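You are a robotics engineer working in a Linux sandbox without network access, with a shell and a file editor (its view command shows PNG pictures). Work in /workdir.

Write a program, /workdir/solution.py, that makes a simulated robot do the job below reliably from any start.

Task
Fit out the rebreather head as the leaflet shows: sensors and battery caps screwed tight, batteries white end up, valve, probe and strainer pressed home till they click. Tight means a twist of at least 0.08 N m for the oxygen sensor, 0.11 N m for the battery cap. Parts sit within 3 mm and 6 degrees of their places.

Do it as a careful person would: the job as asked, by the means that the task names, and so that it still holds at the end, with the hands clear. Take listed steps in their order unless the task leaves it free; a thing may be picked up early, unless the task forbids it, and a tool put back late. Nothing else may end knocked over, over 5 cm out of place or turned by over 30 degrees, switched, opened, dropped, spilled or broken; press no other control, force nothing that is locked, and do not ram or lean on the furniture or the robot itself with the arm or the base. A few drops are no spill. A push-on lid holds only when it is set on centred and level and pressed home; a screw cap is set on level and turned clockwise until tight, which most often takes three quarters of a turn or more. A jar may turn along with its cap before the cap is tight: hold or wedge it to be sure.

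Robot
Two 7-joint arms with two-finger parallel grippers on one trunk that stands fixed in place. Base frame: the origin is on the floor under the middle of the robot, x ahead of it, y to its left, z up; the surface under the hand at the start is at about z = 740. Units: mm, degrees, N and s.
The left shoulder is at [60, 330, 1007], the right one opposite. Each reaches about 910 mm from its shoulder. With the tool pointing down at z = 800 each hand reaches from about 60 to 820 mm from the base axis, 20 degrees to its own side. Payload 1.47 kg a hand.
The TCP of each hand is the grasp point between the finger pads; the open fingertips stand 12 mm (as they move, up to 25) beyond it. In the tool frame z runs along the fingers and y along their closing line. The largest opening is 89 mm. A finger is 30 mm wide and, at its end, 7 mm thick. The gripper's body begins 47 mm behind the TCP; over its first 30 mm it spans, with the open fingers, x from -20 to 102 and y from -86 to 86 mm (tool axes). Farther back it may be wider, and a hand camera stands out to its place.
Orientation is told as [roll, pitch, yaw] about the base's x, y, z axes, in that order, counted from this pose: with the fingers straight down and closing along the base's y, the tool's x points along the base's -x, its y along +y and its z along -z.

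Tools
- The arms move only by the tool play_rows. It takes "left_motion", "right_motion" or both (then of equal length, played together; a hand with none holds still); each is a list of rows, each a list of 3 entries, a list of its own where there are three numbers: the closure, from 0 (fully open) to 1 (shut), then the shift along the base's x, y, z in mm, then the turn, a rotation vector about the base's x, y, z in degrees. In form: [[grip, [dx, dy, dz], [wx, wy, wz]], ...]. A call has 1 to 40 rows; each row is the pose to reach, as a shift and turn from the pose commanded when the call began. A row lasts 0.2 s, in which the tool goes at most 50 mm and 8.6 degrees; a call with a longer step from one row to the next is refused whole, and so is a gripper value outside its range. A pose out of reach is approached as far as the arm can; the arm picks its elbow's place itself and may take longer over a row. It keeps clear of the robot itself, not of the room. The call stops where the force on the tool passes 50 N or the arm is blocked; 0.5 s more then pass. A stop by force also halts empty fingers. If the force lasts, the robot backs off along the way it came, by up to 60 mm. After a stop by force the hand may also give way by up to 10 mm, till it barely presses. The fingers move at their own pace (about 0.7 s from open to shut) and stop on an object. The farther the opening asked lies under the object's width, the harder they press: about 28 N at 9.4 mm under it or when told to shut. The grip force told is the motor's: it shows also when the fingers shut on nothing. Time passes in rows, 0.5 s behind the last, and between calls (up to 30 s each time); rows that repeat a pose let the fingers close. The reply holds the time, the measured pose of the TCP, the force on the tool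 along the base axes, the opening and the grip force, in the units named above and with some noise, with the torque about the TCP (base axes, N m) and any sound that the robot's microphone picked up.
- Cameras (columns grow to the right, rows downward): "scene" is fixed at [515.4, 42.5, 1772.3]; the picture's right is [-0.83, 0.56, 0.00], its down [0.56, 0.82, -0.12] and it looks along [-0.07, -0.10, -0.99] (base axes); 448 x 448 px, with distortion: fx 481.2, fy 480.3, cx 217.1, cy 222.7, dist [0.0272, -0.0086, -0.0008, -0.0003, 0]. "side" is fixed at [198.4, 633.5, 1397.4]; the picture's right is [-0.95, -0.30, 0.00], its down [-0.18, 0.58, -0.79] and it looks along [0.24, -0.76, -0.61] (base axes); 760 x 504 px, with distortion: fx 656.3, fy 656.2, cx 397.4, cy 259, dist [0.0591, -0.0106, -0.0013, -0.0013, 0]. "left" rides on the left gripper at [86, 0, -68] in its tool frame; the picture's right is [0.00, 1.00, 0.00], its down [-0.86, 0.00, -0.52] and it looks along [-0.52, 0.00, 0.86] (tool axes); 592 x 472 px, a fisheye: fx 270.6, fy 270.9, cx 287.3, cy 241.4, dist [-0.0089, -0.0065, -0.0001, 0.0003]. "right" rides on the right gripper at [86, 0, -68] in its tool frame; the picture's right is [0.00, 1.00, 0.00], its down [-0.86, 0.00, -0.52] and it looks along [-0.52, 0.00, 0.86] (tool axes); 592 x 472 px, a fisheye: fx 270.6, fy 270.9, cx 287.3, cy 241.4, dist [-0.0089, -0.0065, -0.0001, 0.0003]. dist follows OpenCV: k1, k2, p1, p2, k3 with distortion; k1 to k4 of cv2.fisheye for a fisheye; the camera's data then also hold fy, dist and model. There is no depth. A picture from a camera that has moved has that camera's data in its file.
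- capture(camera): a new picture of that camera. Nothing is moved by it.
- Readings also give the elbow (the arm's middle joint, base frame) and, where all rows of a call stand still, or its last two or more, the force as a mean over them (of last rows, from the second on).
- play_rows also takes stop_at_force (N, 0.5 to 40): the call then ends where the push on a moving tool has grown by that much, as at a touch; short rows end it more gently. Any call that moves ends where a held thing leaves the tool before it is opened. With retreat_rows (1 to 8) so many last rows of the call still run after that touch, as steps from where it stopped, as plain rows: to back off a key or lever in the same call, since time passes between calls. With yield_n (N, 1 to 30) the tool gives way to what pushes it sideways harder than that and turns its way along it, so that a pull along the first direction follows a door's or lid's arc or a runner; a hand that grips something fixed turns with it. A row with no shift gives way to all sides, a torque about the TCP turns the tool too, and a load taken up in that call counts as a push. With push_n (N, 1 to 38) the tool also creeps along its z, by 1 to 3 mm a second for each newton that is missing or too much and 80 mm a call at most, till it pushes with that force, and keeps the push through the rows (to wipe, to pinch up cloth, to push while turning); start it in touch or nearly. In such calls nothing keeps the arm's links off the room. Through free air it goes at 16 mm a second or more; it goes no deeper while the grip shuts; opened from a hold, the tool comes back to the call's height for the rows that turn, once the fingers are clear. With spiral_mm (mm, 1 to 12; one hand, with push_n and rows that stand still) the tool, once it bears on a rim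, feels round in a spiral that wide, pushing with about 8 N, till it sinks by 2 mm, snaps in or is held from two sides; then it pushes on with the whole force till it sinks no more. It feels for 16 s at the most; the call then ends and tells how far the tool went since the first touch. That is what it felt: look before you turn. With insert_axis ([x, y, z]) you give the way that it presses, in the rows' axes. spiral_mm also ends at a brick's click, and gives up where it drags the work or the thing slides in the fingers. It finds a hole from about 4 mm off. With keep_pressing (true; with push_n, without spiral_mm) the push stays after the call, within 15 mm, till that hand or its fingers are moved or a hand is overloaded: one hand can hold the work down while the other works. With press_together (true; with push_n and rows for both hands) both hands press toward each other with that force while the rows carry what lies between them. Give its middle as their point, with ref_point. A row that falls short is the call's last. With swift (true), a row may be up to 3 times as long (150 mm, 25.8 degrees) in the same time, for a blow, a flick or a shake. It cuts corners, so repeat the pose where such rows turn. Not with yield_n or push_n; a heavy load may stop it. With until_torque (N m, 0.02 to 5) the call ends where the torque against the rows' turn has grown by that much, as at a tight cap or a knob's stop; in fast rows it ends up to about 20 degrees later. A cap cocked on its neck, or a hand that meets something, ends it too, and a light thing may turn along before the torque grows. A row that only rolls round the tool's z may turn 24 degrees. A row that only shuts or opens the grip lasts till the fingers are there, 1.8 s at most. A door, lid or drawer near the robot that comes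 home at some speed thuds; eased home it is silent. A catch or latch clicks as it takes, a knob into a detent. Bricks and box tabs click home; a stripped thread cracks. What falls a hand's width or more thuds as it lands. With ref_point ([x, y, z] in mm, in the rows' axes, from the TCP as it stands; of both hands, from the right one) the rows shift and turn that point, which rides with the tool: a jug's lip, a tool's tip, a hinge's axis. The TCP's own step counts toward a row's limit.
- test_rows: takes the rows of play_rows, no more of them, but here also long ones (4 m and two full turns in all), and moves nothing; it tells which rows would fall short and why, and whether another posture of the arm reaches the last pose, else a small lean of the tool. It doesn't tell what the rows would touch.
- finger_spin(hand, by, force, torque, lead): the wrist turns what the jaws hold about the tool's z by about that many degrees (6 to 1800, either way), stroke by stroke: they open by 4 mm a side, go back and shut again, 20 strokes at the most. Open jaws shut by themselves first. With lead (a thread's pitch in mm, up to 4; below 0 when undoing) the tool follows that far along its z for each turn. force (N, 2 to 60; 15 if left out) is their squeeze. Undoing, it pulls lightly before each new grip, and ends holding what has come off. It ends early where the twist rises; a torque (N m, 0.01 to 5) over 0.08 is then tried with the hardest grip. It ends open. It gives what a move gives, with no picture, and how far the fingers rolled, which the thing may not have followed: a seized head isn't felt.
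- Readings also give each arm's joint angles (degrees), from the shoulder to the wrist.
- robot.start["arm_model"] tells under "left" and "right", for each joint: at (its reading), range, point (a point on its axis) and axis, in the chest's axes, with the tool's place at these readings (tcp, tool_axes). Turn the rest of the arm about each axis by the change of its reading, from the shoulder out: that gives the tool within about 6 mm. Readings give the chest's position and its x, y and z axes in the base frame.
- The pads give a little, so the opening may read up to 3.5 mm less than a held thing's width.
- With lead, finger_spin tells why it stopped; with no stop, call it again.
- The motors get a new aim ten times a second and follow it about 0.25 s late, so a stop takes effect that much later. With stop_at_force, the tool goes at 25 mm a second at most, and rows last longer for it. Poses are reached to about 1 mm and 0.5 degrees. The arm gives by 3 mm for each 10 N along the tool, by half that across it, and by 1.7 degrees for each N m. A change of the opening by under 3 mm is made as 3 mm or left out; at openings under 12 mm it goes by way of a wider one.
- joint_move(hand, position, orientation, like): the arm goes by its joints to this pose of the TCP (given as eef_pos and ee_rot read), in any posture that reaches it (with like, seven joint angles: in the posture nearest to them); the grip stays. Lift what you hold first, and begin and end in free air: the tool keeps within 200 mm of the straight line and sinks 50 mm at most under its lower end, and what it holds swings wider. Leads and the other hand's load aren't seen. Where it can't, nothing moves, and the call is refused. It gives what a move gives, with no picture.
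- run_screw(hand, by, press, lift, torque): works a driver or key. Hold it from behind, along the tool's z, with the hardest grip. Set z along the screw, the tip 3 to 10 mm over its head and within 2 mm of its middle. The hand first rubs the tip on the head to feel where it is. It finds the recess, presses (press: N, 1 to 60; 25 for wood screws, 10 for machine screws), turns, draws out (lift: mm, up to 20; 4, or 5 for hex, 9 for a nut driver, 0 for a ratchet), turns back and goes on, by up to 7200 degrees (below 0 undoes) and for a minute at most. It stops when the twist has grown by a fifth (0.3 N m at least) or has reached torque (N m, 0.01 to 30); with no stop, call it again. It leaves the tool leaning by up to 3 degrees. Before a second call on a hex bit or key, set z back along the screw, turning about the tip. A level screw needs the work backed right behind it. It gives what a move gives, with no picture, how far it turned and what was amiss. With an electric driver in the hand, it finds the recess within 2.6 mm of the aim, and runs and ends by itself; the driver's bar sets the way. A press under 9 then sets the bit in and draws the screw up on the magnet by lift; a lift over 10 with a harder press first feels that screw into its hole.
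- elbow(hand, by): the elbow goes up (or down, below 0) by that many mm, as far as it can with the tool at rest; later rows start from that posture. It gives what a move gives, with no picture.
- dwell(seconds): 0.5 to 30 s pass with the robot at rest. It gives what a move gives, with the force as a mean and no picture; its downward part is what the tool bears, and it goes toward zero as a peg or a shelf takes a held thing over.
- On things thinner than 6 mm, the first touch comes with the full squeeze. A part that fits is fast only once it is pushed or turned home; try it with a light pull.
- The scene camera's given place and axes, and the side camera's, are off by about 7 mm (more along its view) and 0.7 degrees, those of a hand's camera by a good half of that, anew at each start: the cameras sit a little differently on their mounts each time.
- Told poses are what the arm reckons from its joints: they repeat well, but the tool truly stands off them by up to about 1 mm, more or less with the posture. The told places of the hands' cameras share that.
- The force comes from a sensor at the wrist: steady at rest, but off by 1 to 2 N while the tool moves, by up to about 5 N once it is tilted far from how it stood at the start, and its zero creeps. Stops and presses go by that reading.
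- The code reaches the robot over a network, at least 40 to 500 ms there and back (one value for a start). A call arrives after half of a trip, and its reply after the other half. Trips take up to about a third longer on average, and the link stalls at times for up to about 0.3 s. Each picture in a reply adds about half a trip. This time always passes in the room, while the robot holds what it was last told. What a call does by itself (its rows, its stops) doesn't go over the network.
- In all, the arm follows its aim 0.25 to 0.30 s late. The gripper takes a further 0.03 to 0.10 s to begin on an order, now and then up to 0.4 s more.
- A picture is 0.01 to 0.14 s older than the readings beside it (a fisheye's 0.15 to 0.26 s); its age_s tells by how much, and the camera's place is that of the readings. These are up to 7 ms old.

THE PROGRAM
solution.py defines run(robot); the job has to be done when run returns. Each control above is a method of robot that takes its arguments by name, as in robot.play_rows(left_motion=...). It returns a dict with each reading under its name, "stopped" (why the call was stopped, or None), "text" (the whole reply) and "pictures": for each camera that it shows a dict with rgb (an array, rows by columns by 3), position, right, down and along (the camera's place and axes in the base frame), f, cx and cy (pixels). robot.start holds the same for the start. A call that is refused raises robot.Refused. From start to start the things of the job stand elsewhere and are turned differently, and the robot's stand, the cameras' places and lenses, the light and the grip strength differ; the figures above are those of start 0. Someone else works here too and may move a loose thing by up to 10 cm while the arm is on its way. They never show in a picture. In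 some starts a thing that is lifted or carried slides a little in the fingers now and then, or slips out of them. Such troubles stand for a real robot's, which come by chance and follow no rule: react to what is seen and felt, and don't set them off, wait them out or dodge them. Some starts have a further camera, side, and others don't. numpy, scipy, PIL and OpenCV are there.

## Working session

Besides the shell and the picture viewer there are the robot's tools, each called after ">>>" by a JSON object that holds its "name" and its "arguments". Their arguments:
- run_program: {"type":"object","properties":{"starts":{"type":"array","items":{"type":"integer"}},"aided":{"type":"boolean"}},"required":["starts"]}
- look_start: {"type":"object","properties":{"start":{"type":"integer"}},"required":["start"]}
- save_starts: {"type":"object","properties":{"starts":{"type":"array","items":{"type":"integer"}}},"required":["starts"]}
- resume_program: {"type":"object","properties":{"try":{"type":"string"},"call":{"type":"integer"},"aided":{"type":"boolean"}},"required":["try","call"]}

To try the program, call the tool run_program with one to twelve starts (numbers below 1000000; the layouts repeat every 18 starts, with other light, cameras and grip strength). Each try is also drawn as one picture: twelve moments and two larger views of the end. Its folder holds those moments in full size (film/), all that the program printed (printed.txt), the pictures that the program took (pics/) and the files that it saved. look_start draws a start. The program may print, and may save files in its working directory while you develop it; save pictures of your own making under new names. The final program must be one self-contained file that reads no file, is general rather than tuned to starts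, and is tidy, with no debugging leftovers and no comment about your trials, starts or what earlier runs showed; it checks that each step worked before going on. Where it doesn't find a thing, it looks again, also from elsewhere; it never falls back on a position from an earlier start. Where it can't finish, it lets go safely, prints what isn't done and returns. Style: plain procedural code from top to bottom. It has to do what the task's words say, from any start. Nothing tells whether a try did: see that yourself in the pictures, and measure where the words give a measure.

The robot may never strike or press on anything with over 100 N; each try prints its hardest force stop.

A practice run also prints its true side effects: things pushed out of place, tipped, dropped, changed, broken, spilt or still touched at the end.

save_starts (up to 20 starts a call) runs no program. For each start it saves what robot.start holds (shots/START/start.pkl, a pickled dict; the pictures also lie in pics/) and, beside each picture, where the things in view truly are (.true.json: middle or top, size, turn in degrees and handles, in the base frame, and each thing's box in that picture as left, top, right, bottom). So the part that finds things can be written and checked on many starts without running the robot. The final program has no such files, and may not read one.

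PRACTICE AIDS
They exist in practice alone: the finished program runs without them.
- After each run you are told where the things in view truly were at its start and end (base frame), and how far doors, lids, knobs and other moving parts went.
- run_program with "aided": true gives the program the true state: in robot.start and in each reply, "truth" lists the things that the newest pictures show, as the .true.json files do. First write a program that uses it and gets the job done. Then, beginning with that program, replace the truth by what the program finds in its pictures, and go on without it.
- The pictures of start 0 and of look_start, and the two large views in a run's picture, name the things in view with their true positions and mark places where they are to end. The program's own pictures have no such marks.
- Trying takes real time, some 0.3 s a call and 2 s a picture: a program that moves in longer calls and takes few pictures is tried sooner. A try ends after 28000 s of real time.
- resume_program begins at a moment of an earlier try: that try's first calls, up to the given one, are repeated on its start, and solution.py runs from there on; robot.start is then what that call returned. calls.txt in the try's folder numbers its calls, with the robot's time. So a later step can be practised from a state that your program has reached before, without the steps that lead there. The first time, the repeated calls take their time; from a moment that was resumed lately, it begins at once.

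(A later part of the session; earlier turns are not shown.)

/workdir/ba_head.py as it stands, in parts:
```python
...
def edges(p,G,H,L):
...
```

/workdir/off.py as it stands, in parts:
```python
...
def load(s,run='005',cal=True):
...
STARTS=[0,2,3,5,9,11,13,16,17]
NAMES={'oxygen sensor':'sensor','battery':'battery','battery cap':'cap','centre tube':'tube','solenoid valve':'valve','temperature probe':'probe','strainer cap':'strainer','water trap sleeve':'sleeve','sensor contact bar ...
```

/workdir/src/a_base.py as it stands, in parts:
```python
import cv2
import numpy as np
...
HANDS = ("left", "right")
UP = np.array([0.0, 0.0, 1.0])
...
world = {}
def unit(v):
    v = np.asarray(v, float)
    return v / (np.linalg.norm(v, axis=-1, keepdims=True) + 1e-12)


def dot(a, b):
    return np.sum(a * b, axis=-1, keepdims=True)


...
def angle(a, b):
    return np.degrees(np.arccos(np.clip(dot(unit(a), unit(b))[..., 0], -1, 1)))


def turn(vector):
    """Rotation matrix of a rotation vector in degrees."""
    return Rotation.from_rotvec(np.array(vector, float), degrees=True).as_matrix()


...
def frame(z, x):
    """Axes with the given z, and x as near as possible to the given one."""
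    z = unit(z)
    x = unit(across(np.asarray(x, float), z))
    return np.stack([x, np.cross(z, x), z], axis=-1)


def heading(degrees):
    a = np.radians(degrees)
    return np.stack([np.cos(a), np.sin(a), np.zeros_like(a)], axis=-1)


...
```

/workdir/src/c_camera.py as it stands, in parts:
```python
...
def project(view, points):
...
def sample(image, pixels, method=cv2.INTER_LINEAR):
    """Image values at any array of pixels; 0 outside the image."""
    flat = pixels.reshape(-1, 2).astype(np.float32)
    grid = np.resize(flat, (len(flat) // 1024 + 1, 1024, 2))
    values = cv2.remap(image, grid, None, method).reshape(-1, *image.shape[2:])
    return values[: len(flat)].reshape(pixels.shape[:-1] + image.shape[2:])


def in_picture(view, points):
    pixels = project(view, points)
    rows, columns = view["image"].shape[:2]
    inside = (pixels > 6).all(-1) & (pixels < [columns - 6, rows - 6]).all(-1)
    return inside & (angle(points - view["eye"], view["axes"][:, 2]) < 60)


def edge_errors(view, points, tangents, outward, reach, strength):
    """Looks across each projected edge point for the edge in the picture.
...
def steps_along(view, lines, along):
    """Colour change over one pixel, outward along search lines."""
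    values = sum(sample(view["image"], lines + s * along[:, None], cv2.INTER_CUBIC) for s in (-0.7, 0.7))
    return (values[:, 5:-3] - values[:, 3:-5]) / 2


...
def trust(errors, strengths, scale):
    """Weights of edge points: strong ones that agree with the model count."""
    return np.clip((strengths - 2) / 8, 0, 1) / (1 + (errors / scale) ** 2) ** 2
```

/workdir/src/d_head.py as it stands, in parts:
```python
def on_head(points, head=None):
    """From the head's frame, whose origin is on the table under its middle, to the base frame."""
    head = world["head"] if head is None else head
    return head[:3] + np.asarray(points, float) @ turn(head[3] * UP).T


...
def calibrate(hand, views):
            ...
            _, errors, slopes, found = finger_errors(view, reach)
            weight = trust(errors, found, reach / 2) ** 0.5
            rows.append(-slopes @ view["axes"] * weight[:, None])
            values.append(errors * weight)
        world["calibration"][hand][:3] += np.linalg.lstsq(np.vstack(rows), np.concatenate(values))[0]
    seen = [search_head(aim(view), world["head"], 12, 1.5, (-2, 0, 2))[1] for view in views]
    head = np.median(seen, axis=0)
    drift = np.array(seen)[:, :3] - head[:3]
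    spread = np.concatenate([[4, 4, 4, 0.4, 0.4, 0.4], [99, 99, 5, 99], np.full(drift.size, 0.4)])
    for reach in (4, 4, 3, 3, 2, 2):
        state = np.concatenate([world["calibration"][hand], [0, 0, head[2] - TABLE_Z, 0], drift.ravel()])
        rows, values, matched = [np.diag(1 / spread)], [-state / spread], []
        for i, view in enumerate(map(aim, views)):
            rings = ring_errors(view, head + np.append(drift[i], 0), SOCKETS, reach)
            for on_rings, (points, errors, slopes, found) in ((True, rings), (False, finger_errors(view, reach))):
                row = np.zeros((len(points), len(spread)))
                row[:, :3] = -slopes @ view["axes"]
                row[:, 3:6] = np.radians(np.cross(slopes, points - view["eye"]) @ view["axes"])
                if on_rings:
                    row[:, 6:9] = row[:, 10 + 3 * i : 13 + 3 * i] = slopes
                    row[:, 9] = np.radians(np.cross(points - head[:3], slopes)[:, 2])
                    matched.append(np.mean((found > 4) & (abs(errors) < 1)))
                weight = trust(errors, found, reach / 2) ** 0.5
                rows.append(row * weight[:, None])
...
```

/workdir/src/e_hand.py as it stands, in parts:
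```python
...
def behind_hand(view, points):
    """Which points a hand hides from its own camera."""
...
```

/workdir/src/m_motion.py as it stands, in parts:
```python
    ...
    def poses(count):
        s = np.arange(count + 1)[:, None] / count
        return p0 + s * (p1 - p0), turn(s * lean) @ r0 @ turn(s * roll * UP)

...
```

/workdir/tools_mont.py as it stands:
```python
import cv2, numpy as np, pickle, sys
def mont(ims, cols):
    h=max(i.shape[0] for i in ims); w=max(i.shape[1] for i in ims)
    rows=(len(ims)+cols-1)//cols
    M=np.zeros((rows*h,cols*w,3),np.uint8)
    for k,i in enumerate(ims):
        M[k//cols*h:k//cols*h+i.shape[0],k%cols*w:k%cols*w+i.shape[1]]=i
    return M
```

View /workdir/v/a.png

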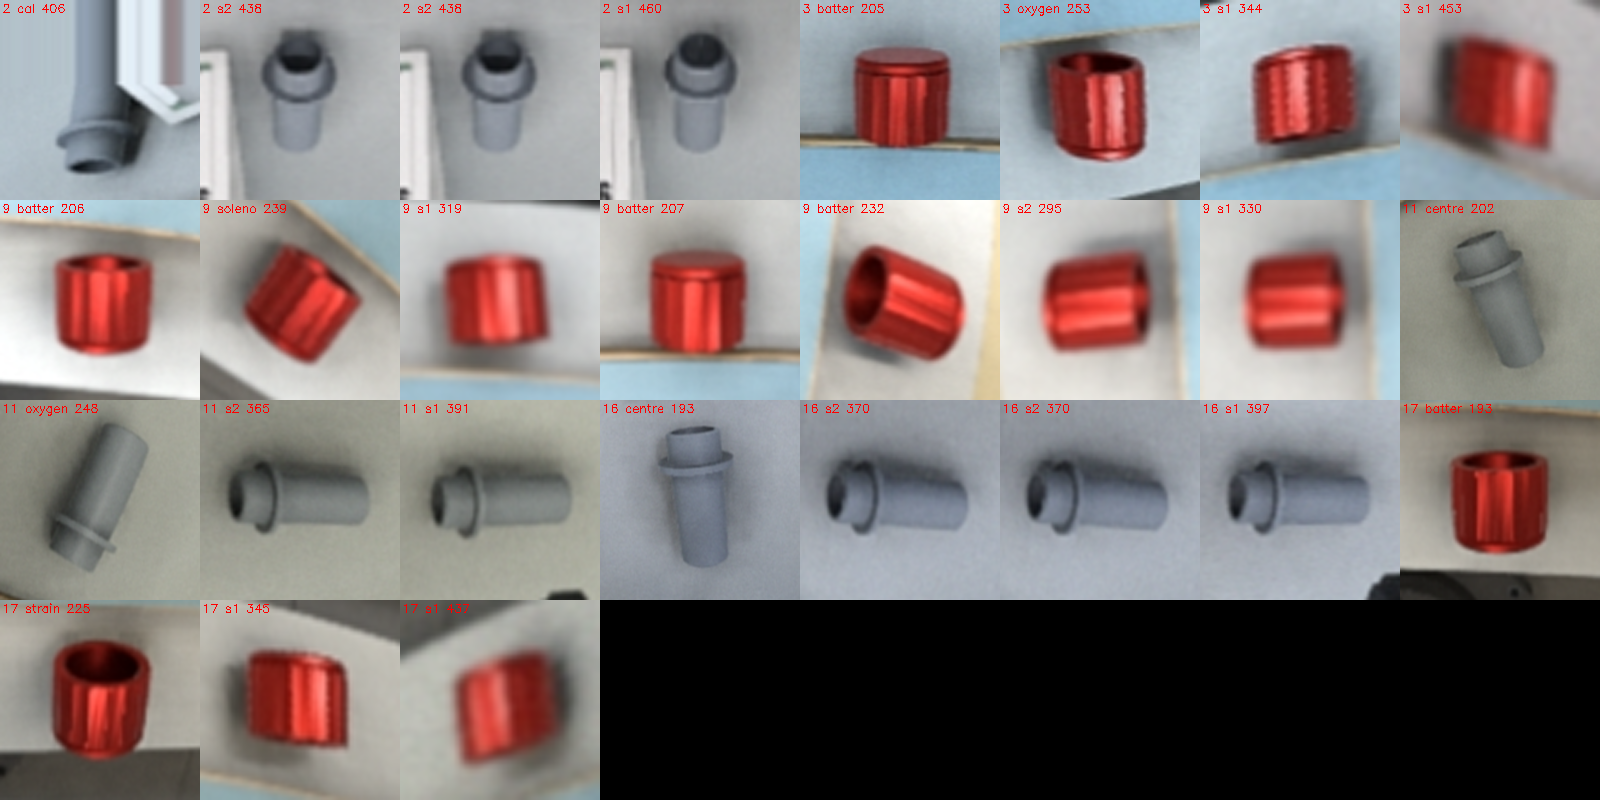

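```bash
cd /workdir; cat >> off.py <<'E'
def load5(s):
    V,T=load(s,cal=False); world['calibration']=pickle.load(open('/workdir/cal005.pkl','rb'))[s]
    for v in V: aim(v)
    return V,T
def ortho(v,c,hx,hy,s,z):
    P=np.stack(np.meshgrid(-np.arange(-hx,hx,1/s),-np.arange(-hy,hy,1/s),indexing='ij'),-1)
    P=np.concatenate([P+c[:2],np.full(P.shape[:2]+(1,),z)],-1)
    return sample(v['rgb'],project(v,P),cv2.INTER_CUBIC)[:,:,::-1].copy()
E
cat > t1.py <<'E'
exec(open('/workdir/off.py').read())
ims=[]
for s in STARTS:
    V,T=load5(s); H=world['head']
    l,r=[[v for v in V if v['tag']=='s2' and v['hand']==h][0] for h in HANDS]
    c=H[:3]+[-25,0,0]
    a=ortho(l,c,160,300,2.5,755).astype(float); b=ortho(r,c,160,300,2.5,755).astype(float)
    for im in (a,b): im*=np.array([200,180,144])/np.median(im[100:700,100:1400].reshape(-1,3),0)
    a[:,750:]=b[:,750:]; ims.append(a)
M=np.clip(np.median(ims,0),0,255).astype(np.uint8)
for y in range(-280,281,20):
    u=int((300-y)*2.5); cv2.line(M,(u,0),(u,8),(0,0,255)); cv2.putText(M,str(y),(u-12,20),0,.35,(0,0,255))
for x in range(-140,141,20):
    u=int((160-x)*2.5); cv2.line(M,(0,u),(8,u),(0,0,255)); cv2.putText(M,str(x),(10,u+4),0,.35,(0,0,255))
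cv2.imwrite('v/a.png',M)
E
time python3 t1.py
```

```text
real	0m15.111s
user	0m6.358s
sys	0m9.067s
```

View /workdir/v/a.png

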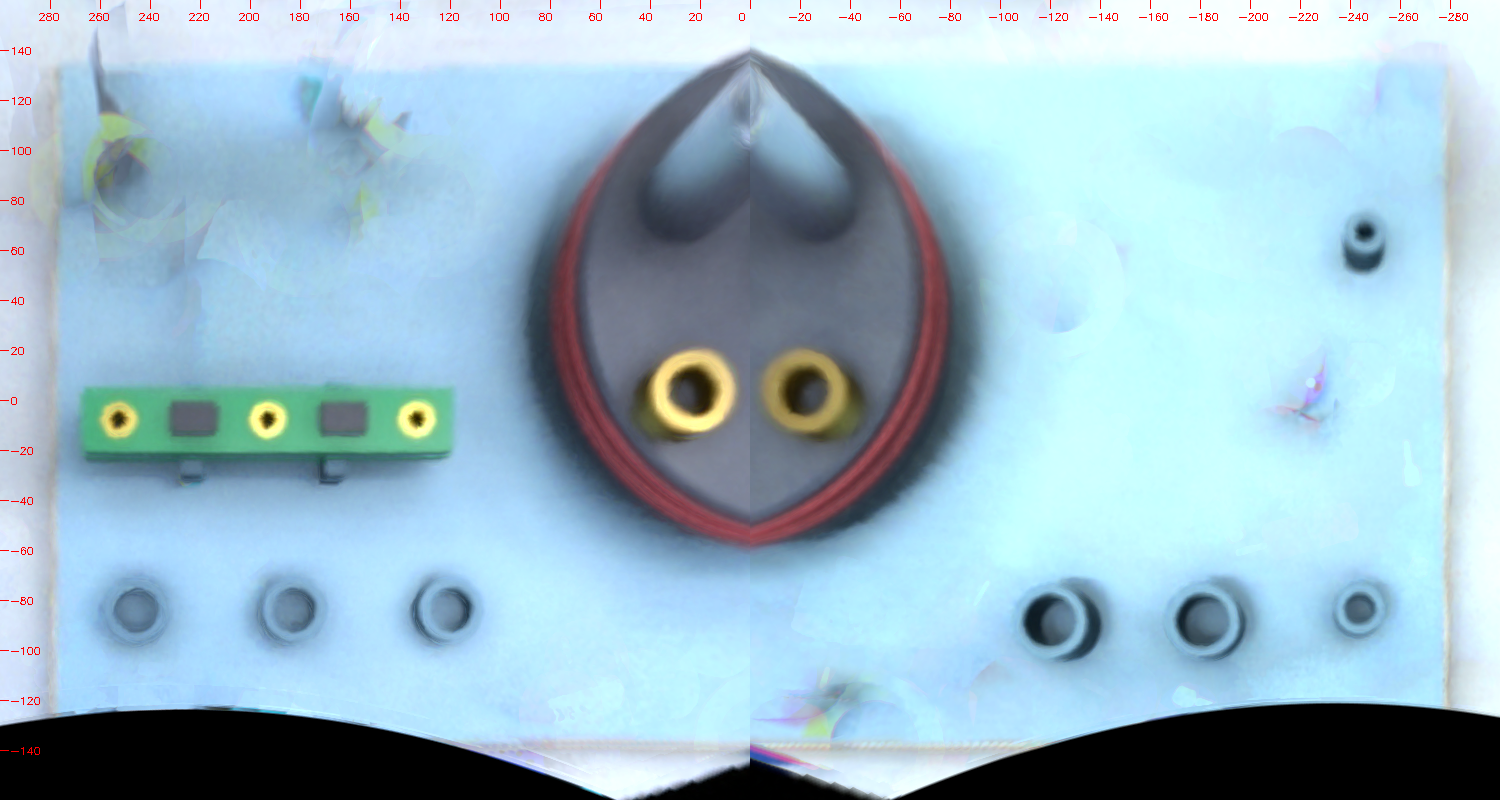

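```bash
cd /workdir
cat > src/b_data.py <<'E'
TABLE_Z = 740.0
BOARD_Z = 751.0
BOARD_HALF = np.array([140.0, 280.0])
BOARD_COLOUR = np.array([0.72, 0.90, 1.0])
HEAD_RADIUS, HEAD_HEIGHT = 88.0, 53.0

# Holders and rests in the board's frame: x, y, radius, height.
HOLDERS = [(-85, y, 12, 9) for y in (125, 185, 245)] + [(-85, y, 13.5, 18) for y in (-125, -185)]
HOLDERS += [(-85, -245, 10, 11), (60, -245, 8, 18)] + [(x, y, 6, 12) for x in (-28, -2) for y in (167, 223)]

# Sockets in the head's frame: x, y, height of the rim over the table, outer and inner radius.
SOCKETS = {
    "left sensor port": (-42, 56, 61, 13.7, 8.7),
    "middle sensor port": (-42, 0, 61, 13.7, 8.7),
    "right sensor port": (-42, -56, 61, 13.7, 8.7),
    "centre port": (12, 0, 67, 19.8, 15.9),
    "left well": (28, 54, 103, 11.7, 9.8),
    "right well": (28, -54, 103, 11.7, 9.8),
    "valve port": (66, 22, 65, 10.7, 5.5),
    "probe port": (66, -24, 65, 7.8, 3.2),
}

# Round parts as stacks of cylinders from the bottom up: from, to, radius, colour.
STACKS = {
    "sleeve": [(0, 36, 25, "yellow")],
    "cap": [(0, 28, 16.5, "red")],
    "probe": [(0, 12, 2.5, "steel"), (12, 49, 7.5, "orange")],
    "sensor": [(0, 8, 8, "white"), (8, 33, 14.5, "white"), (33, 42, 14.5, "teal"), (42, 52, 2.5, "brass")],
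    "strainer": [(0, 17, 19, "blue")],
    "battery": [(0, 54, 9, "blue"), (54, 65, 9, "white")],
    "valve": [(0, 12, 5, "brass"), (12, 21, 10, "brass"), (21, 51, 12.5, "dark"), (51, 53, 4, "dark")],
    "tube": [(0, 16, 15, "grey"), (16, 20, 21, "grey"), (20, 80, 15, "grey")],
}
BAR_HALF = np.array([12.0, 70.0, 6.0])

# Radius of the opening in the bottom and in the top face.
BORES = {"cap": (12.5, 0), "tube": (12, 12), "sleeve": (16, 16), "strainer": (15.5, 0)}

# How many there are of each part, the colour that gives it away, and how high up that colour is.
KINDS = {
    "bar": (1, "green", 6),
    "sleeve": (1, "yellow", 18),
    "cap": (2, "red", 14),
    "probe": (1, "orange", 30),
    "sensor": (3, "teal", 38),
    "strainer": (1, "blue", 8),
    "battery": (2, "blue", 27),
    "valve": (1, "brass", 14),
    "tube": (1, "grey", 40),
}

# Ranges of hue, saturation and brightness in a picture that is balanced on the board.
COLOURS = {
    "green": ((135, 162), (0.3, 1), (0.15, 2)),
    "yellow": ((42, 62), (0.5, 1), (0.25, 3)),
    "brass": ((35, 62), (0.35, 1), (0.25, 3)),
    "orange": ((14, 32), (0.5, 1), (0.4, 3)),
    "red": ((-12, 8), (0.45, 1), (0.12, 3)),
    "teal": ((170, 192), (0.5, 1), (0.2, 2)),
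    "blue": ((212, 238), (0.42, 1), (0.2, 3)),
    "board": ((194, 208), (0.22, 0.36), (0.75, 1.3)),
    "grey": ((207, 240), (0.12, 0.32), (0.45, 0.92)),
    "dark": ((-180, 180), (0, 0.35), (0, 0.55)),
    "white": ((-180, 180), (0, 0.12), (0.8, 3)),
    "steel": ((-180, 180), (0, 0.2), (0, 3)),
}

# Outline of a finger as its camera sees it, from the tip of the pad: start, end, outward direction.
FINGER_EDGES = [
    ((-10, 0, -2.2), (10, 0, -2.2), np.array([0, 0, 1])),
    ((-14.5, 0, -24), (-14.5, 0, -7), np.array([0, -1, 0])),
    ((15, 3.0, -2.0), (15, 5.5, -2.0), np.array([0, 0, 1])),
    ((15, 7.5, -13), (15, 7.5, -4), np.array([0, 1, 0])),
]
E
cat > src/f_shapes.py <<'E'
def spread(low, high, step):
    """Evenly spaced values inside a range."""
    count = max(1, round((high - low) / step))
    return low + (np.arange(count) + 0.5) * (high - low) / count


def stack_skin(stack, bores=(0, 0), step=5.0):
    """Patches of a stack's surface, as rows of point, normal, area and colour."""
    rows = []
    radii = [bores[0]] + [section[2] for section in stack] + [bores[1]]
    for i, (low, high, radius, colour) in enumerate(stack):
        rings = [(z, radius, 0, (high - low) / len(spread(low, high, step))) for z in spread(low, high, step)]
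        for z, inner, facing in ((low, radii[i], -1), (high, radii[i + 2], 1)):
            if inner < radius:
                bands = spread(inner, radius, step)
                rings += [(z, r, facing, (radius - inner) / len(bands)) for r in bands]
        for z, r, facing, breadth in rings:
            spokes = heading(spread(0, 360, min(np.degrees(step / r), 60)) + 7 * z)
            area = 2 * np.pi * r * breadth / len(spokes)
            rows += [(r * s + z * UP, facing * UP if facing else s, area, colour) for s in spokes]
    return rows


def box_skin(half, colour, step=5.0):
    rows = []
    for i, sign in itertools.product(range(3), (-1, 1)):
        spans = [[sign * h] if j == i else spread(-h, h, step) for j, h in enumerate(half)]
        rows += [(p + half[2] * UP, sign * np.eye(3)[i], step**2, colour) for p in itertools.product(*spans)]
    return rows


@functools.cache
def skin(kind, step=5.0):
    """Points, normals, areas and colours of a part's surface in its own frame."""
    if kind == "bar":
        rows = box_skin(BAR_HALF, "green", step)
    else:
        rows = stack_skin(STACKS[kind], BORES.get(kind, (0, 0)), step)
    return [np.array(column) for column in zip(*rows)]


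def height(kind):
    return 2 * BAR_HALF[2] if kind == "bar" else STACKS[kind][-1][1]


def middle(part):
    return part["position"] + part["axes"][..., 2] * height(part["kind"]) / 2


def placed(points, position, axes):
    """Points of a body in the base frame, for one pose or for many."""
    return position[..., None, :] + points @ np.swapaxes(axes, -1, -2)


def pierce(stack, eye, points, shrink=0.0):
    """How far along the rays from eye to points each cylinder of a stack is met; inf if it isn't."""
    low, high, radius = np.array([section[:3] for section in stack], float).T + np.array([[1], [-1], [-1]]) * shrink
    rays = (points - eye + 1e-9)[:, None]
    a, b = np.sum(rays[..., :2] ** 2, axis=-1), rays[..., :2] @ eye[:2]
    square = b * b - a * (eye[:2] @ eye[:2] - radius**2)
    root, ends = np.sqrt(abs(square)), np.stack([low - eye[2], high - eye[2]])[:, None] / rays[..., 2]
    enter, leave = np.maximum((-b - root) / a, ends.min(axis=0)), np.minimum((-b + root) / a, ends.max(axis=0))
    return np.where((square > 0) & (enter < leave) & (leave > 0), enter, np.inf)


def stack_outline(kind, eye):
    """Edges of a round part seen from eye: points, tangents, outward directions, colours in and out."""
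    stack, rows = STACKS[kind], []
    bearing, distance = np.degrees(np.arctan2(eye[1], eye[0])), np.hypot(eye[0], eye[1])
    for i, (low, high, radius, _) in enumerate(stack):
        if distance > 1.5 * radius:
            for s in heading(bearing + np.degrees(np.arccos(radius / distance)) * np.array([-1, 1])):
                rows += [(radius * s + z * UP, UP, s, i) for z in spread(low, high, 2.5)]
        for s, (z, facing) in itertools.product(heading(spread(0, 360, 140 / radius)), ((low, -1), (high, 1))):
            if 0 <= i + facing < len(stack) and stack[i + facing][2] > radius:
                continue
            rows.append((radius * s + z * UP, np.array([-s[1], s[0], 0]), s + facing * UP, i))
    for radius, i, z in zip(BORES.get(kind, ()), (0, -1), (0, height(kind))):
        if radius and (eye[2] - z) * (z - 1) > 0:
            rows += [(radius * s + z * UP, np.array([-s[1], s[0], 0]), -s, i) for s in heading(spread(0, 360, 10))]
    points, tangents, outward, sections = (np.array(column) for column in zip(*rows))
    beside = unit(np.cross(points - eye, tangents))
    beside *= np.sign(dot(beside, outward))
    colours = np.array([section[3] for section in stack] + [""])
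    inside, outside = (pierce(stack, eye, points + 0.7 * sign * beside) for sign in (-1, 1))
    inside, outside = (colours[np.where(np.isinf(t.min(axis=1)), -1, t.argmin(axis=1))] for t in (inside, outside))
    keep = (pierce(stack, eye, points, 0.2).min(axis=1) > 1) & (inside != "")
    return points[keep], tangents[keep], beside[keep], inside[keep], outside[keep]


def bar_outline(eye):
    """The same for the contact bar: the edges of its box against the background, and its eyelets."""
    rows, centre, axes = [], BAR_HALF[2] * UP, np.eye(3)
    facing = lambda normal: normal @ (eye - centre) > abs(normal) @ BAR_HALF
    for i, p, q in itertools.product(range(3), (-1, 1), (-1, 1)):
        a, b = p * axes[i - 1], q * axes[i - 2]
        if facing(a) != facing(b):
            corner = centre + (a + b) * BAR_HALF
            rows += [(corner + s * axes[i], axes[i], a + b, "green", "") for s in spread(-BAR_HALF[i], BAR_HALF[i], 3)]
    if facing(UP):
        for y, s in itertools.product((-56, 0, 56), heading(spread(0, 360, 20))):
            rows.append((2 * centre + y * axes[1] + 7 * s, np.cross(UP, s), -s, "green", "brass"))
    points, tangents, outward, inside, outside = (np.array(column) for column in zip(*rows))
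    return points, tangents, outward, inside, outside
E
cat > src/g_colour.py <<'E'
def balanced(view):
    """Hue, saturation and brightness of a view, with the board as the measure of white and of light."""
    if "hsv" not in view:
        image = view["image"] * world["gain"][view["hand"]].astype(np.float32)
        hsv = cv2.cvtColor(image, cv2.COLOR_RGB2HSV)
        hues, saturations = COLOURS["board"][:2]
        board = (abs(hsv[..., 0] - np.mean(hues)) < 9) & (abs(hsv[..., 1] - np.mean(saturations)) < 0.08)
        board &= hsv[..., 2] > 0.5
        hsv[..., 2] /= np.median(hsv[..., 2][board]) if board.sum() > 3000 else 1
        view["hsv"] = hsv
    return view["hsv"]


def colour_map(view, colour):
    """How well each pixel matches a colour, from 0 to 1."""
    if colour not in view["maps"]:
        match = 1
        for values, (low, high), soft in zip(cv2.split(balanced(view)), COLOURS[colour], (6, 0.06, 0.1)):
            off = values - (low + high) / 2
            if soft > 1:
                off = (off + 180) % 360 - 180
            match = match * np.clip(1 + ((high - low) / 2 - abs(off)) / soft, 0, 1)
        view["maps"][colour] = match.astype(np.float32)
    return view["maps"][colour]


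def colour_match(view, colours, pixels):
    """How well pixels match the colours named for their first axis."""
    match = np.zeros(pixels.shape[:-1], np.float32)
    for colour in set(colours) - {""}:
        match[colours == colour] = sample(colour_map(view, colour), pixels[colours == colour])
    return match


def set_gain(hand, views):
    """Balances a camera on the board around the head."""
    spots = on_board([(x, y, 0) for x in range(-120, 121, 12) for y in range(-264, 265, 12) if abs(y) > 120])
    values = [sample(view["image"], project(view, spots[visible(view, spots)])) for view in views]
    world["gain"][hand] = BOARD_COLOUR / np.median(np.concatenate(values), axis=0)
E
cat > src/h_parts.py <<'E'
def on_board(points, board=None):
    board = world["board"] if board is None else board
    return on_head(points, board)


def ground(points):
    """Height of the table, the board or the head's disc under points."""
    board, head = world["board"], world["head"]
    over_board = (abs((points - board[:3]) @ turn(board[3] * UP))[..., :2] < BOARD_HALF).all(axis=-1)
    over_head = np.linalg.norm(points[..., :2] - head[:2], axis=-1) < HEAD_RADIUS - 3
    return np.where(over_head, head[2] + HEAD_HEIGHT, np.where(over_board, BOARD_Z, TABLE_Z))


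def solids(parts):
    """The head and the given parts as stacks of cylinders with their poses."""
    upright = np.eye(3)
    found = [([(0, HEAD_HEIGHT, HEAD_RADIUS, "dark")], world["head"][:3], upright)]
    for name, (x, y, top, outer, _) in SOCKETS.items():
        stack = [(HEAD_HEIGHT, top, outer, "dark")] + [(HEAD_HEIGHT, top - 11, 15, "dark")] * ("well" in name)
        found.append((stack, on_head([x, y, 0]), upright))
    for part in parts:
        if part["kind"] == "bar":
            along = frame(part["axes"][:, 1], part["axes"][:, 0])
            found.append(([(-70, 70, 11, "green")], middle(part), along))
        else:
            found.append((STACKS[part["kind"]], part["position"], part["axes"]))
    return found


def visible(view, points, bodies=()):
    """Which points a view shows, past its own hand and the given solids."""
    shown = in_picture(view, points) & ~behind_hand(view, points)
    for stack, position, axes in bodies:
        shown &= pierce(stack, (view["eye"] - position) @ axes, (points - position) @ axes).min(axis=1) > 0.995
    return shown


def colour_score(views, kind, positions, axes):
    """The share of a part's visible surface that has the right colour, for many poses."""
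    points, normals, areas, colours = skin(kind, 7.0)
    points, normals = placed(points, positions, axes), normals @ np.swapaxes(axes, -1, -2)
    scores = []
    for view in views:
        weights = np.maximum(dot(normals, unit(view["eye"] - points))[..., 0], 0) * areas
        match = colour_match(view, colours, np.swapaxes(project(view, points), 0, 1)).T
        shares = [(weights * match)[:, colours == c].sum(1) / (weights[:, colours == c].sum(1) + 9) for c in set(colours)]
        sizes = [weights[:, colours == c].sum(1) ** 0.5 for c in set(colours)]
        scores.append(np.sum(np.multiply(shares, sizes), axis=0) / np.sum(sizes, axis=0))
    return np.mean(scores, axis=0)


def outline_errors(view, part, bodies, reach):
    """Edge errors along the visible outline of a part."""
    position, axes = part["position"], part["axes"]
    eye = (view["eye"] - position) @ axes
    points, tangents, outward, inside, outside = bar_outline(eye) if part["kind"] == "bar" else stack_outline(part["kind"], eye)
    points = position + points @ axes.T
    shown = visible(view, points, bodies)
    if not shown.any():
        return points[shown], np.zeros(0), np.zeros((0, 3)), np.zeros(0), np.zeros(0)
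    points, tangents, outward, inside, outside = (a[shown] for a in (points, tangents, outward, inside, outside))
    border = (inside != outside)[:, None]

    def strength(lines, along):
        change = np.linalg.norm(steps_along(view, lines, along), axis=-1)
        match = colour_match(view, inside, lines)
        within, beyond = (match[:, :-8] + match[:, 1:-7]) / 2, (match[:, 8:] + match[:, 7:-1]) / 2
        return change * np.where(border, (0.15 + 0.85 * within) * (1 - 0.8 * beyond), 0.5)

    errors, slopes, found = edge_errors(view, points, tangents @ axes.T, outward @ axes.T, reach, strength)
    return points, errors, slopes, found, border[:, 0]


def fit(part, views, others, reaches=(5, 4, 3, 2, 2), leeway=(30, 30, 30, 40, 40, 40), basis=np.eye(3)):
    """Fits a part's pose to its edges. Leeway is the expected error in mm and degrees along basis."""
    part, bodies, moved = dict(part), solids(others), np.zeros(6)
    for reach in reaches:
        centre = middle(part)
        rows, values, matched = [np.diag(1 / np.array(leeway, float))], [-moved / leeway], []
        for view in views:
            points, errors, slopes, found, border = outline_errors(view, part, bodies, reach)
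            weight = trust(errors, 2 * found, reach / 2) ** 0.5
            rows.append(np.hstack([slopes @ basis, np.radians(np.cross(points - centre, slopes)) @ basis]) * weight[:, None])
            values.append(errors * weight)
            matched.append((np.clip(found / 3, 0, 1) * (abs(errors) < 1.1))[border > 0])
        change = np.linalg.lstsq(np.vstack(rows), np.concatenate(values))[0]
        moved += change
        rotation = turn(basis @ change[3:])
        part["position"] = centre + basis @ change[:3] + rotation @ (part["position"] - centre)
        part["axes"] = rotation @ part["axes"]
    matched = np.concatenate(matched)
    part["edges"] = matched.sum() / (len(matched) + 10)
    part["colour"] = colour_score(views, part["kind"], part["position"][None], part["axes"][None])[0]
    return part


def best_views(views, point, bodies, count):
    """The nearest views that show the space around a point."""
    around = point + np.vstack([np.zeros(3), 18 * heading(np.arange(0, 360, 60))]) + 8 * UP
    good = [view for view in views if visible(view, around, bodies).mean() > 0.8]
    return sorted(good, key=lambda view: np.linalg.norm(view["eye"] - point))[:count]


def seeds(views, colour, grid):
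    """Points of the grid that several views agree to have a colour, the surest first."""
    votes = np.array([sample(cv2.blur(colour_map(view, colour), (5, 5)), project(view, grid)) for view in views])
    likely = votes.sum(axis=0) > 1.0
    points, votes, bodies = grid[likely], votes[:, likely], solids([])
    shown = np.array([visible(view, points, bodies) for view in views])
    agreed = (votes * shown).sum(axis=0) / (shown.sum(axis=0) + 1)
    order = np.argsort(-agreed)
    points, found = points[order][agreed[order] > 0.3], []
    while len(points) and len(found) < 12:
        found.append(points[0])
        points = points[np.linalg.norm(points[:, :2] - points[0, :2], axis=1) > 28]
    return found


def rough_poses(views, kind, seed):
    """The poses near a seed, one for each way of lying or standing, that best explain the colours."""
    random = np.random.default_rng(0)
    if kind == "bar":
        axes = turn(np.arange(-90, 90, 15)[:, None] * UP)
    else:
        axes = frame(np.vstack([UP, UP, UP, heading(np.arange(0, 360, 30))]), [0.6, 0.7, 0.4])
    keys, hull = np.tile(seed, (len(axes), 1)), skin(kind, 7.0)[0]
    for shift, lean, keep in ((12, 10, 8), (8, 12, 6), (5, 9, 4), (3, 6, 4), (2, 4, 4), (1.2, 3, 4)):
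        noise = random.normal(size=(2, len(axes), 24, 3)) * (np.arange(24) > 0)[:, None]
        tried = (turn(lean * noise[0].reshape(-1, 3)).reshape(len(axes), 24, 3, 3) @ axes[:, None]).reshape(-1, 3, 3)
        centres = (keys[:, None] + shift * noise[1] * [1, 1, 0.5]).reshape(-1, 3)
        positions = centres - KINDS[kind][2] * tried[..., 2]
        points = placed(hull, positions, tried)
        gaps = (points[..., 2] - ground(points)).min(axis=1)
        lift = np.clip(gaps, -1, 14) - gaps
        centres[:, 2] += lift
        positions[:, 2] += lift
        scores = colour_score(views, kind, positions, tried).reshape(-1, 24)
        best = (24 * np.arange(len(axes)) + scores.argmax(axis=1))[np.argsort(-scores.max(axis=1))[:keep]]
        keys, axes = centres[best], tried[best]
    scores = scores.ravel()[best]
    return [dict(kind=kind, position=positions[i], axes=tried[i]) for i in best[scores > max(0.4, scores[0] - 0.15)]]


def merit(part):
    return part["colour"] + part["edges"]


def find_parts(views, kind, grid, others):
    """All likely parts of a kind in the views, the best first."""
    found = []
    for seed in seeds(views, KINDS[kind][1], grid):
        if any(part_distance(part, seed) < 4 for part in others + [p for p in found if merit(p) > 1.3]):
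            continue
        near = best_views(views, seed, solids(others), 4)
        if len(near) > 1:
            fits = [fit(part, near, others, (4, 3, 2, 2)) for part in rough_poses(near[:3], kind, seed)]
            found += sorted(fits, key=merit)[-1:]
    return sorted(found, key=merit, reverse=True)


def part_distance(part, point):
    """Distance of a point from a part; 0 inside."""
    x, y, z = (point - part["position"]) @ part["axes"]
    if part["kind"] == "bar":
        return np.linalg.norm(np.maximum(abs(np.array([x, y, z - BAR_HALF[2]])) - BAR_HALF, 0))
    return min(np.hypot(max(np.hypot(x, y) - r, 0), max(low - z, z - high, 0)) for low, high, r, _ in STACKS[part["kind"]])
E
sed -i 's/^import cv2$/import functools\nimport itertools\n\nimport cv2/' src/a_base.py
sed -i 's/spread = np.concatenate(\[\[4/leeway = np.concatenate([[4/; s#np.diag(1 / spread)\], \[-state / spread\]#np.diag(1 / leeway)], [-state / leeway]#; s/len(spread)))/len(leeway)))/' src/d_head.py
cat > t2.py <<'E'
exec(open('/workdir/off.py').read())
import sys
def draw(view,part,im,col=(0,255,255),s=1):
    eye=(view['eye']-part['position'])@part['axes']
    o=bar_outline(eye) if part['kind']=='bar' else stack_outline(part['kind'],eye)
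    for u in project(view,part['position']+o[0]@part['axes'].T): cv2.circle(im,(int((u[0]+.5)*s),int((u[1]+.5)*s)),0,col,-1)
for s in map(int,sys.argv[1:]):
    V,T=load5(s); world['board']=world['head']+[-25,0,11,0]
    for h in HANDS: set_gain(h,[v for v in V if v['hand']==h and v['tag'] in('s1','s2')])
    W=[v for v in V if v['tag'] in('s1','s2')]+[[v for v in V if v['tag']=='cal' and v['hand']==h][k] for h in HANDS for k in (0,)]
    g=np.stack(np.meshgrid(np.arange(-230,300,5.),np.arange(-440,441,5.),[0,12,25,42]),-1).reshape(-1,3); g=on_board(g); g[:,2]+=ground(g)-751+5
    parts=[]; t0=time.time()
    for kind in KINDS:
        t=time.time(); F=find_parts(W,kind,g,parts); n=KINDS[kind][0]
        tr=[t for t in T if NAMES.get(t['name'])==kind]; o=[]
        for i,p in enumerate(F[:n+1]):
            q=min(tr,key=lambda t:np.linalg.norm(t['centre']-middle(p))); e=middle(p)-q['centre']
            o.append('%s%.2f/%.2f e%.0f t%.0f'%('' if i<n else '| ',p['colour'],p['edges'],np.linalg.norm(e),abs(abs(90-angle(p['axes'][:,2],UP))-abs(90-q['tilt']))))
        print(s,kind,'%.1fs'%(time.time()-t),'  '.join(o),'MISSING' if len(F)<n else '')
        parts+=F[:n]
E
python3 t2.py 0 2
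```

```text
0 bar 4.3s 0.78/0.57 e3 t19  | 0.65/0.50 e14 t40 
0 sleeve 4.1s 0.88/0.66 e3 t2  | 0.86/0.39 e5 t90 
0 cap 2.2s 0.87/0.57 e3 t8  0.86/0.46 e3 t5  | 0.86/0.44 e3 t85 
0 probe 1.1s 0.72/0.54 e3 t23  | 0.55/0.48 e14 t37 
0 sensor 2.1s 0.77/0.61 e4 t2  0.70/0.43 e7 t2  0.70/0.35 e41 t35  | 0.69/0.27 e47 t35 
0 strainer 5.4s 0.97/0.79 e4 t10  | 0.97/0.78 e4 t10 
0 battery 4.6s 0.86/0.65 e2 t1  0.75/0.74 e1 t0  | 0.89/0.36 e183 t27 
0 valve 4.6s 0.74/0.57 e4 t6  | 0.75/0.46 e249 t20 
0 tube 9.4s 0.86/0.31 e205 t57  | 0.84/0.30 e199 t63 
2 bar 3.5s 0.77/0.59 e11 t26  | 0.72/0.65 e7 t20 
2 sleeve 3.2s 0.87/0.44 e8 t74  | 0.84/0.38 e9 t89 
2 cap 1.9s 0.83/0.63 e1 t4  0.73/0.63 e2 t14  | 0.74/0.57 e2 t18 
2 probe 0.6s 0.79/0.65 e1 t3  | 0.39/0.27 e182 t28 
2 sensor 2.0s 0.88/0.75 e12 t9  0.80/0.70 e3 t3  0.70/0.62 e4 t2  | 0.69/0.48 e10 t8 
2 strainer 3.1s 0.94/0.43 e500 t57  | 0.95/0.38 e501 t53 
2 battery 3.1s 0.83/0.84 e3 t0  0.86/0.74 e0 t0  | 0.65/0.83 e400 t68 
2 valve 3.8s 0.77/0.56 e3 t11  | 0.73/0.56 e398 t36 
2 tube 8.9s 0.72/0.52 e17 t8  | 0.72/0.49 e21 t9 
```

```bash
cd /workdir; cat >> off.py <<'E'
def draw(view,part,im,col=(0,255,255),s=1,o0=(0,0)):
    eye=(view['eye']-part['position'])@part['axes']
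    o=bar_outline(eye) if part['kind']=='bar' else stack_outline(part['kind'],eye)
    for u in project(view,part['position']+o[0]@part['axes'].T)-o0: cv2.circle(im,(int((u[0]+.5)*s),int((u[1]+.5)*s)),0 if s<4 else 1,col,-1)
def crop(view,part,size=200,mm=50,label=''):
    c=middle(part); u=np.round(project(view,c)); h=int(270*mm/np.linalg.norm(view['eye']-c))
    im=cv2.getRectSubPix(view['rgb'],(2*h+1,2*h+1),tuple(map(float,u)))
    im=cv2.resize(im,(size,size),interpolation=cv2.INTER_CUBIC)[:,:,::-1].copy()
    draw(view,part,im,s=size/(2*h+1),o0=u-h); cv2.putText(im,label,(2,12),0,.4,(0,0,255)); return im
def setup5(s):
    V,T=load5(s); world['board']=world['head']+[-25,0,11,0]
    for h in HANDS: set_gain(h,[v for v in V if v['hand']==h and v['tag'] in('s1','s2')])
    return V,T
def from_truth(t,V):
    kind=NAMES[t['name']]; c=np.array(t['centre']); out=[]
    if kind=='bar': return dict(kind=kind,position=c-6*UP,axes=turn((t['yaw']+90)*UP))
    if t['tilt']<3: dirs=[UP]
    else: dirs=[heading(a)*np.sin(np.radians(t['tilt']))+UP*np.cos(np.radians(t['tilt'])) for a in ([t['yaw']+90,t['yaw']-90] if t['tilt']>45 else range(0,360,30))]
    A=frame(np.array(dirs),[.6,.7,.4]); P=c-A[...,2]*height(kind)/2
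    vs=best_views(V,c,solids([]),3)
    ps=[fit(dict(kind=kind,position=P[i],axes=A[i]),vs,[],(2,2)) for i in range(len(A))]
    i=int(np.argmax([merit(p) for p in ps])); return dict(kind=kind,position=P[i],axes=A[i])
E
cat > t3.py <<'E'
exec(open('/workdir/off.py').read())
import sys
ims=[]
for s in map(int,sys.argv[1:]):
    V,T=setup5(s)
    P=[from_truth(t,V) for t in T if t['name'] in NAMES]
    for p in P:
        o=[q for q in P if q is not p]; c=middle(p)
        vs=best_views(V,c,solids(o),3); f=fit(p,vs,o)
        print(s,p['kind'],middle(f)-c,'%.1f'%angle(f['axes'][:,2],p['axes'][:,2]),'%.2f %.2f'%(f['colour'],f['edges']),[int(np.linalg.norm(v['eye']-c)) for v in vs])
        ims.append(crop(vs[0],f,300,height(p['kind'])*.45+18 if p['kind']!='bar' else 80,p['kind']))
cv2.imwrite('v/a.png',mont(ims,5))
E
python3 t3.py 0
```

```text
0 bar [-1.24  2.48 -4.83] 7.1 0.74 0.65 [196, 219, 233]
0 battery [ 0.14 -0.13  0.63] 0.3 0.76 0.81 [179, 186, 195]
0 battery [1.06 0.   0.66] 0.3 0.71 0.58 [176, 184, 214]
0 tube [-0.3   2.48 -1.75] 0.7 0.85 0.68 [170, 174, 207]
0 sleeve [ 0.23  1.85 -2.53] 1.5 0.94 0.79 [196, 198, 217]
0 sensor [-0.28 -0.38  1.57] 4.1 0.71 0.38 [202, 210, 220]
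0 sensor [-0.07 -0.52 -4.42] 1.6 0.79 0.60 [191, 210, 265]
0 sensor [-1.15  1.75 -4.42] 4.6 0.58 0.64 [200, 260, 292]
0 cap [-0.04  0.44 -5.77] 0.4 0.97 0.73 [193, 195, 198]
0 cap [-0.47 -0.28  0.49] 6.4 0.84 0.50 [203, 216, 230]
0 valve [ 0.01 -0.93 -4.3 ] 0.4 0.87 0.66 [201, 203, 214]
0 probe [ 0.38 -0.59 -3.53] 0.7 0.84 0.64 [203, 206, 209]
0 strainer [ 0.46 -0.08  1.41] 1.0 0.99 0.83 [207, 231, 237]
```

View /workdir/v/a.png

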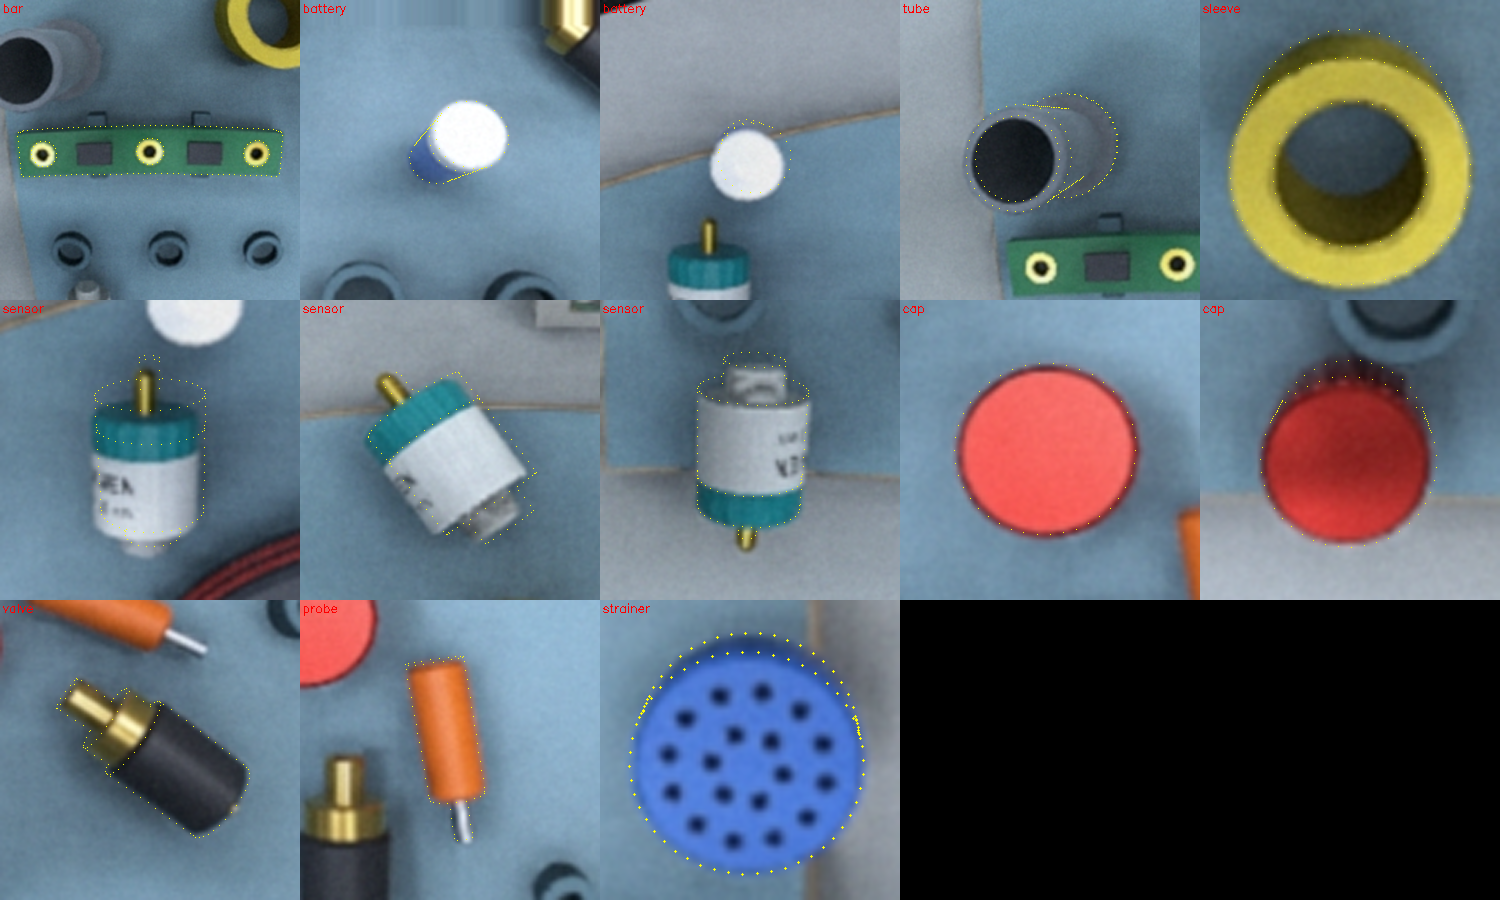

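```bash
cd /workdir; cat > t4.py <<'E'
exec(open('/workdir/off.py').read())
import sys
R={}
for s in STARTS:
    V,T=setup5(s)
    for t in T:
        if t['name'] not in NAMES or t['tilt']<85 or t['tilt']>97: continue
        p=from_truth(t,V); c=middle(p); a=p['axes'][:,2]; k=p['kind']
        for v in V:
            d=np.linalg.norm(v['eye']-c)
            if d<270 and abs(angle(v['eye']-c,a)-90)<12 and visible(v,c+np.outer([-25,0,25],a),solids([])).all():
                n=unit(np.cross(a,v['eye']-c)); L=45
                G=c+np.arange(-L,L,1/6)[None,:,None]*a+np.arange(-24,24,1/6)[:,None,None]*n
                im=sample(v['rgb'],project(v,G),cv2.INTER_CUBIC)[:,:,::-1].copy()
                for z in range(-10,91,5):
                    u=int((z-height(k)/2+L)*6); cv2.line(im,(u,0),(u,10 if z%10 else 20),(0,0,255)); cv2.line(im,(u,270),(u,288),(0,0,255))
                    if z%10==0: cv2.putText(im,str(z),(u+2,30),0,.4,(0,0,255))
                for y in range(-20,21,5): cv2.line(im,(0,(y+24)*6),(12,(y+24)*6),(0,0,255))
                cv2.putText(im,'%d d%d a%d'%(s,d,angle(v['eye']-c,a)),(20,265),0,.4,(0,0,255))
                R.setdefault(k,[]).append((d+8*abs(angle(v['eye']-c,a)-90),im))
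ims=[]
for k,n in (('sensor',3),('valve',2),('probe',2),('battery',2),('tube',1),('cap',2)): ims+=[i for _,i in sorted(R.get(k,[]),key=lambda r:r[0])[:n]]
cv2.imwrite('v/a.png',mont(ims,3))
E
python3 t4.py
```

```text
(no output)
```

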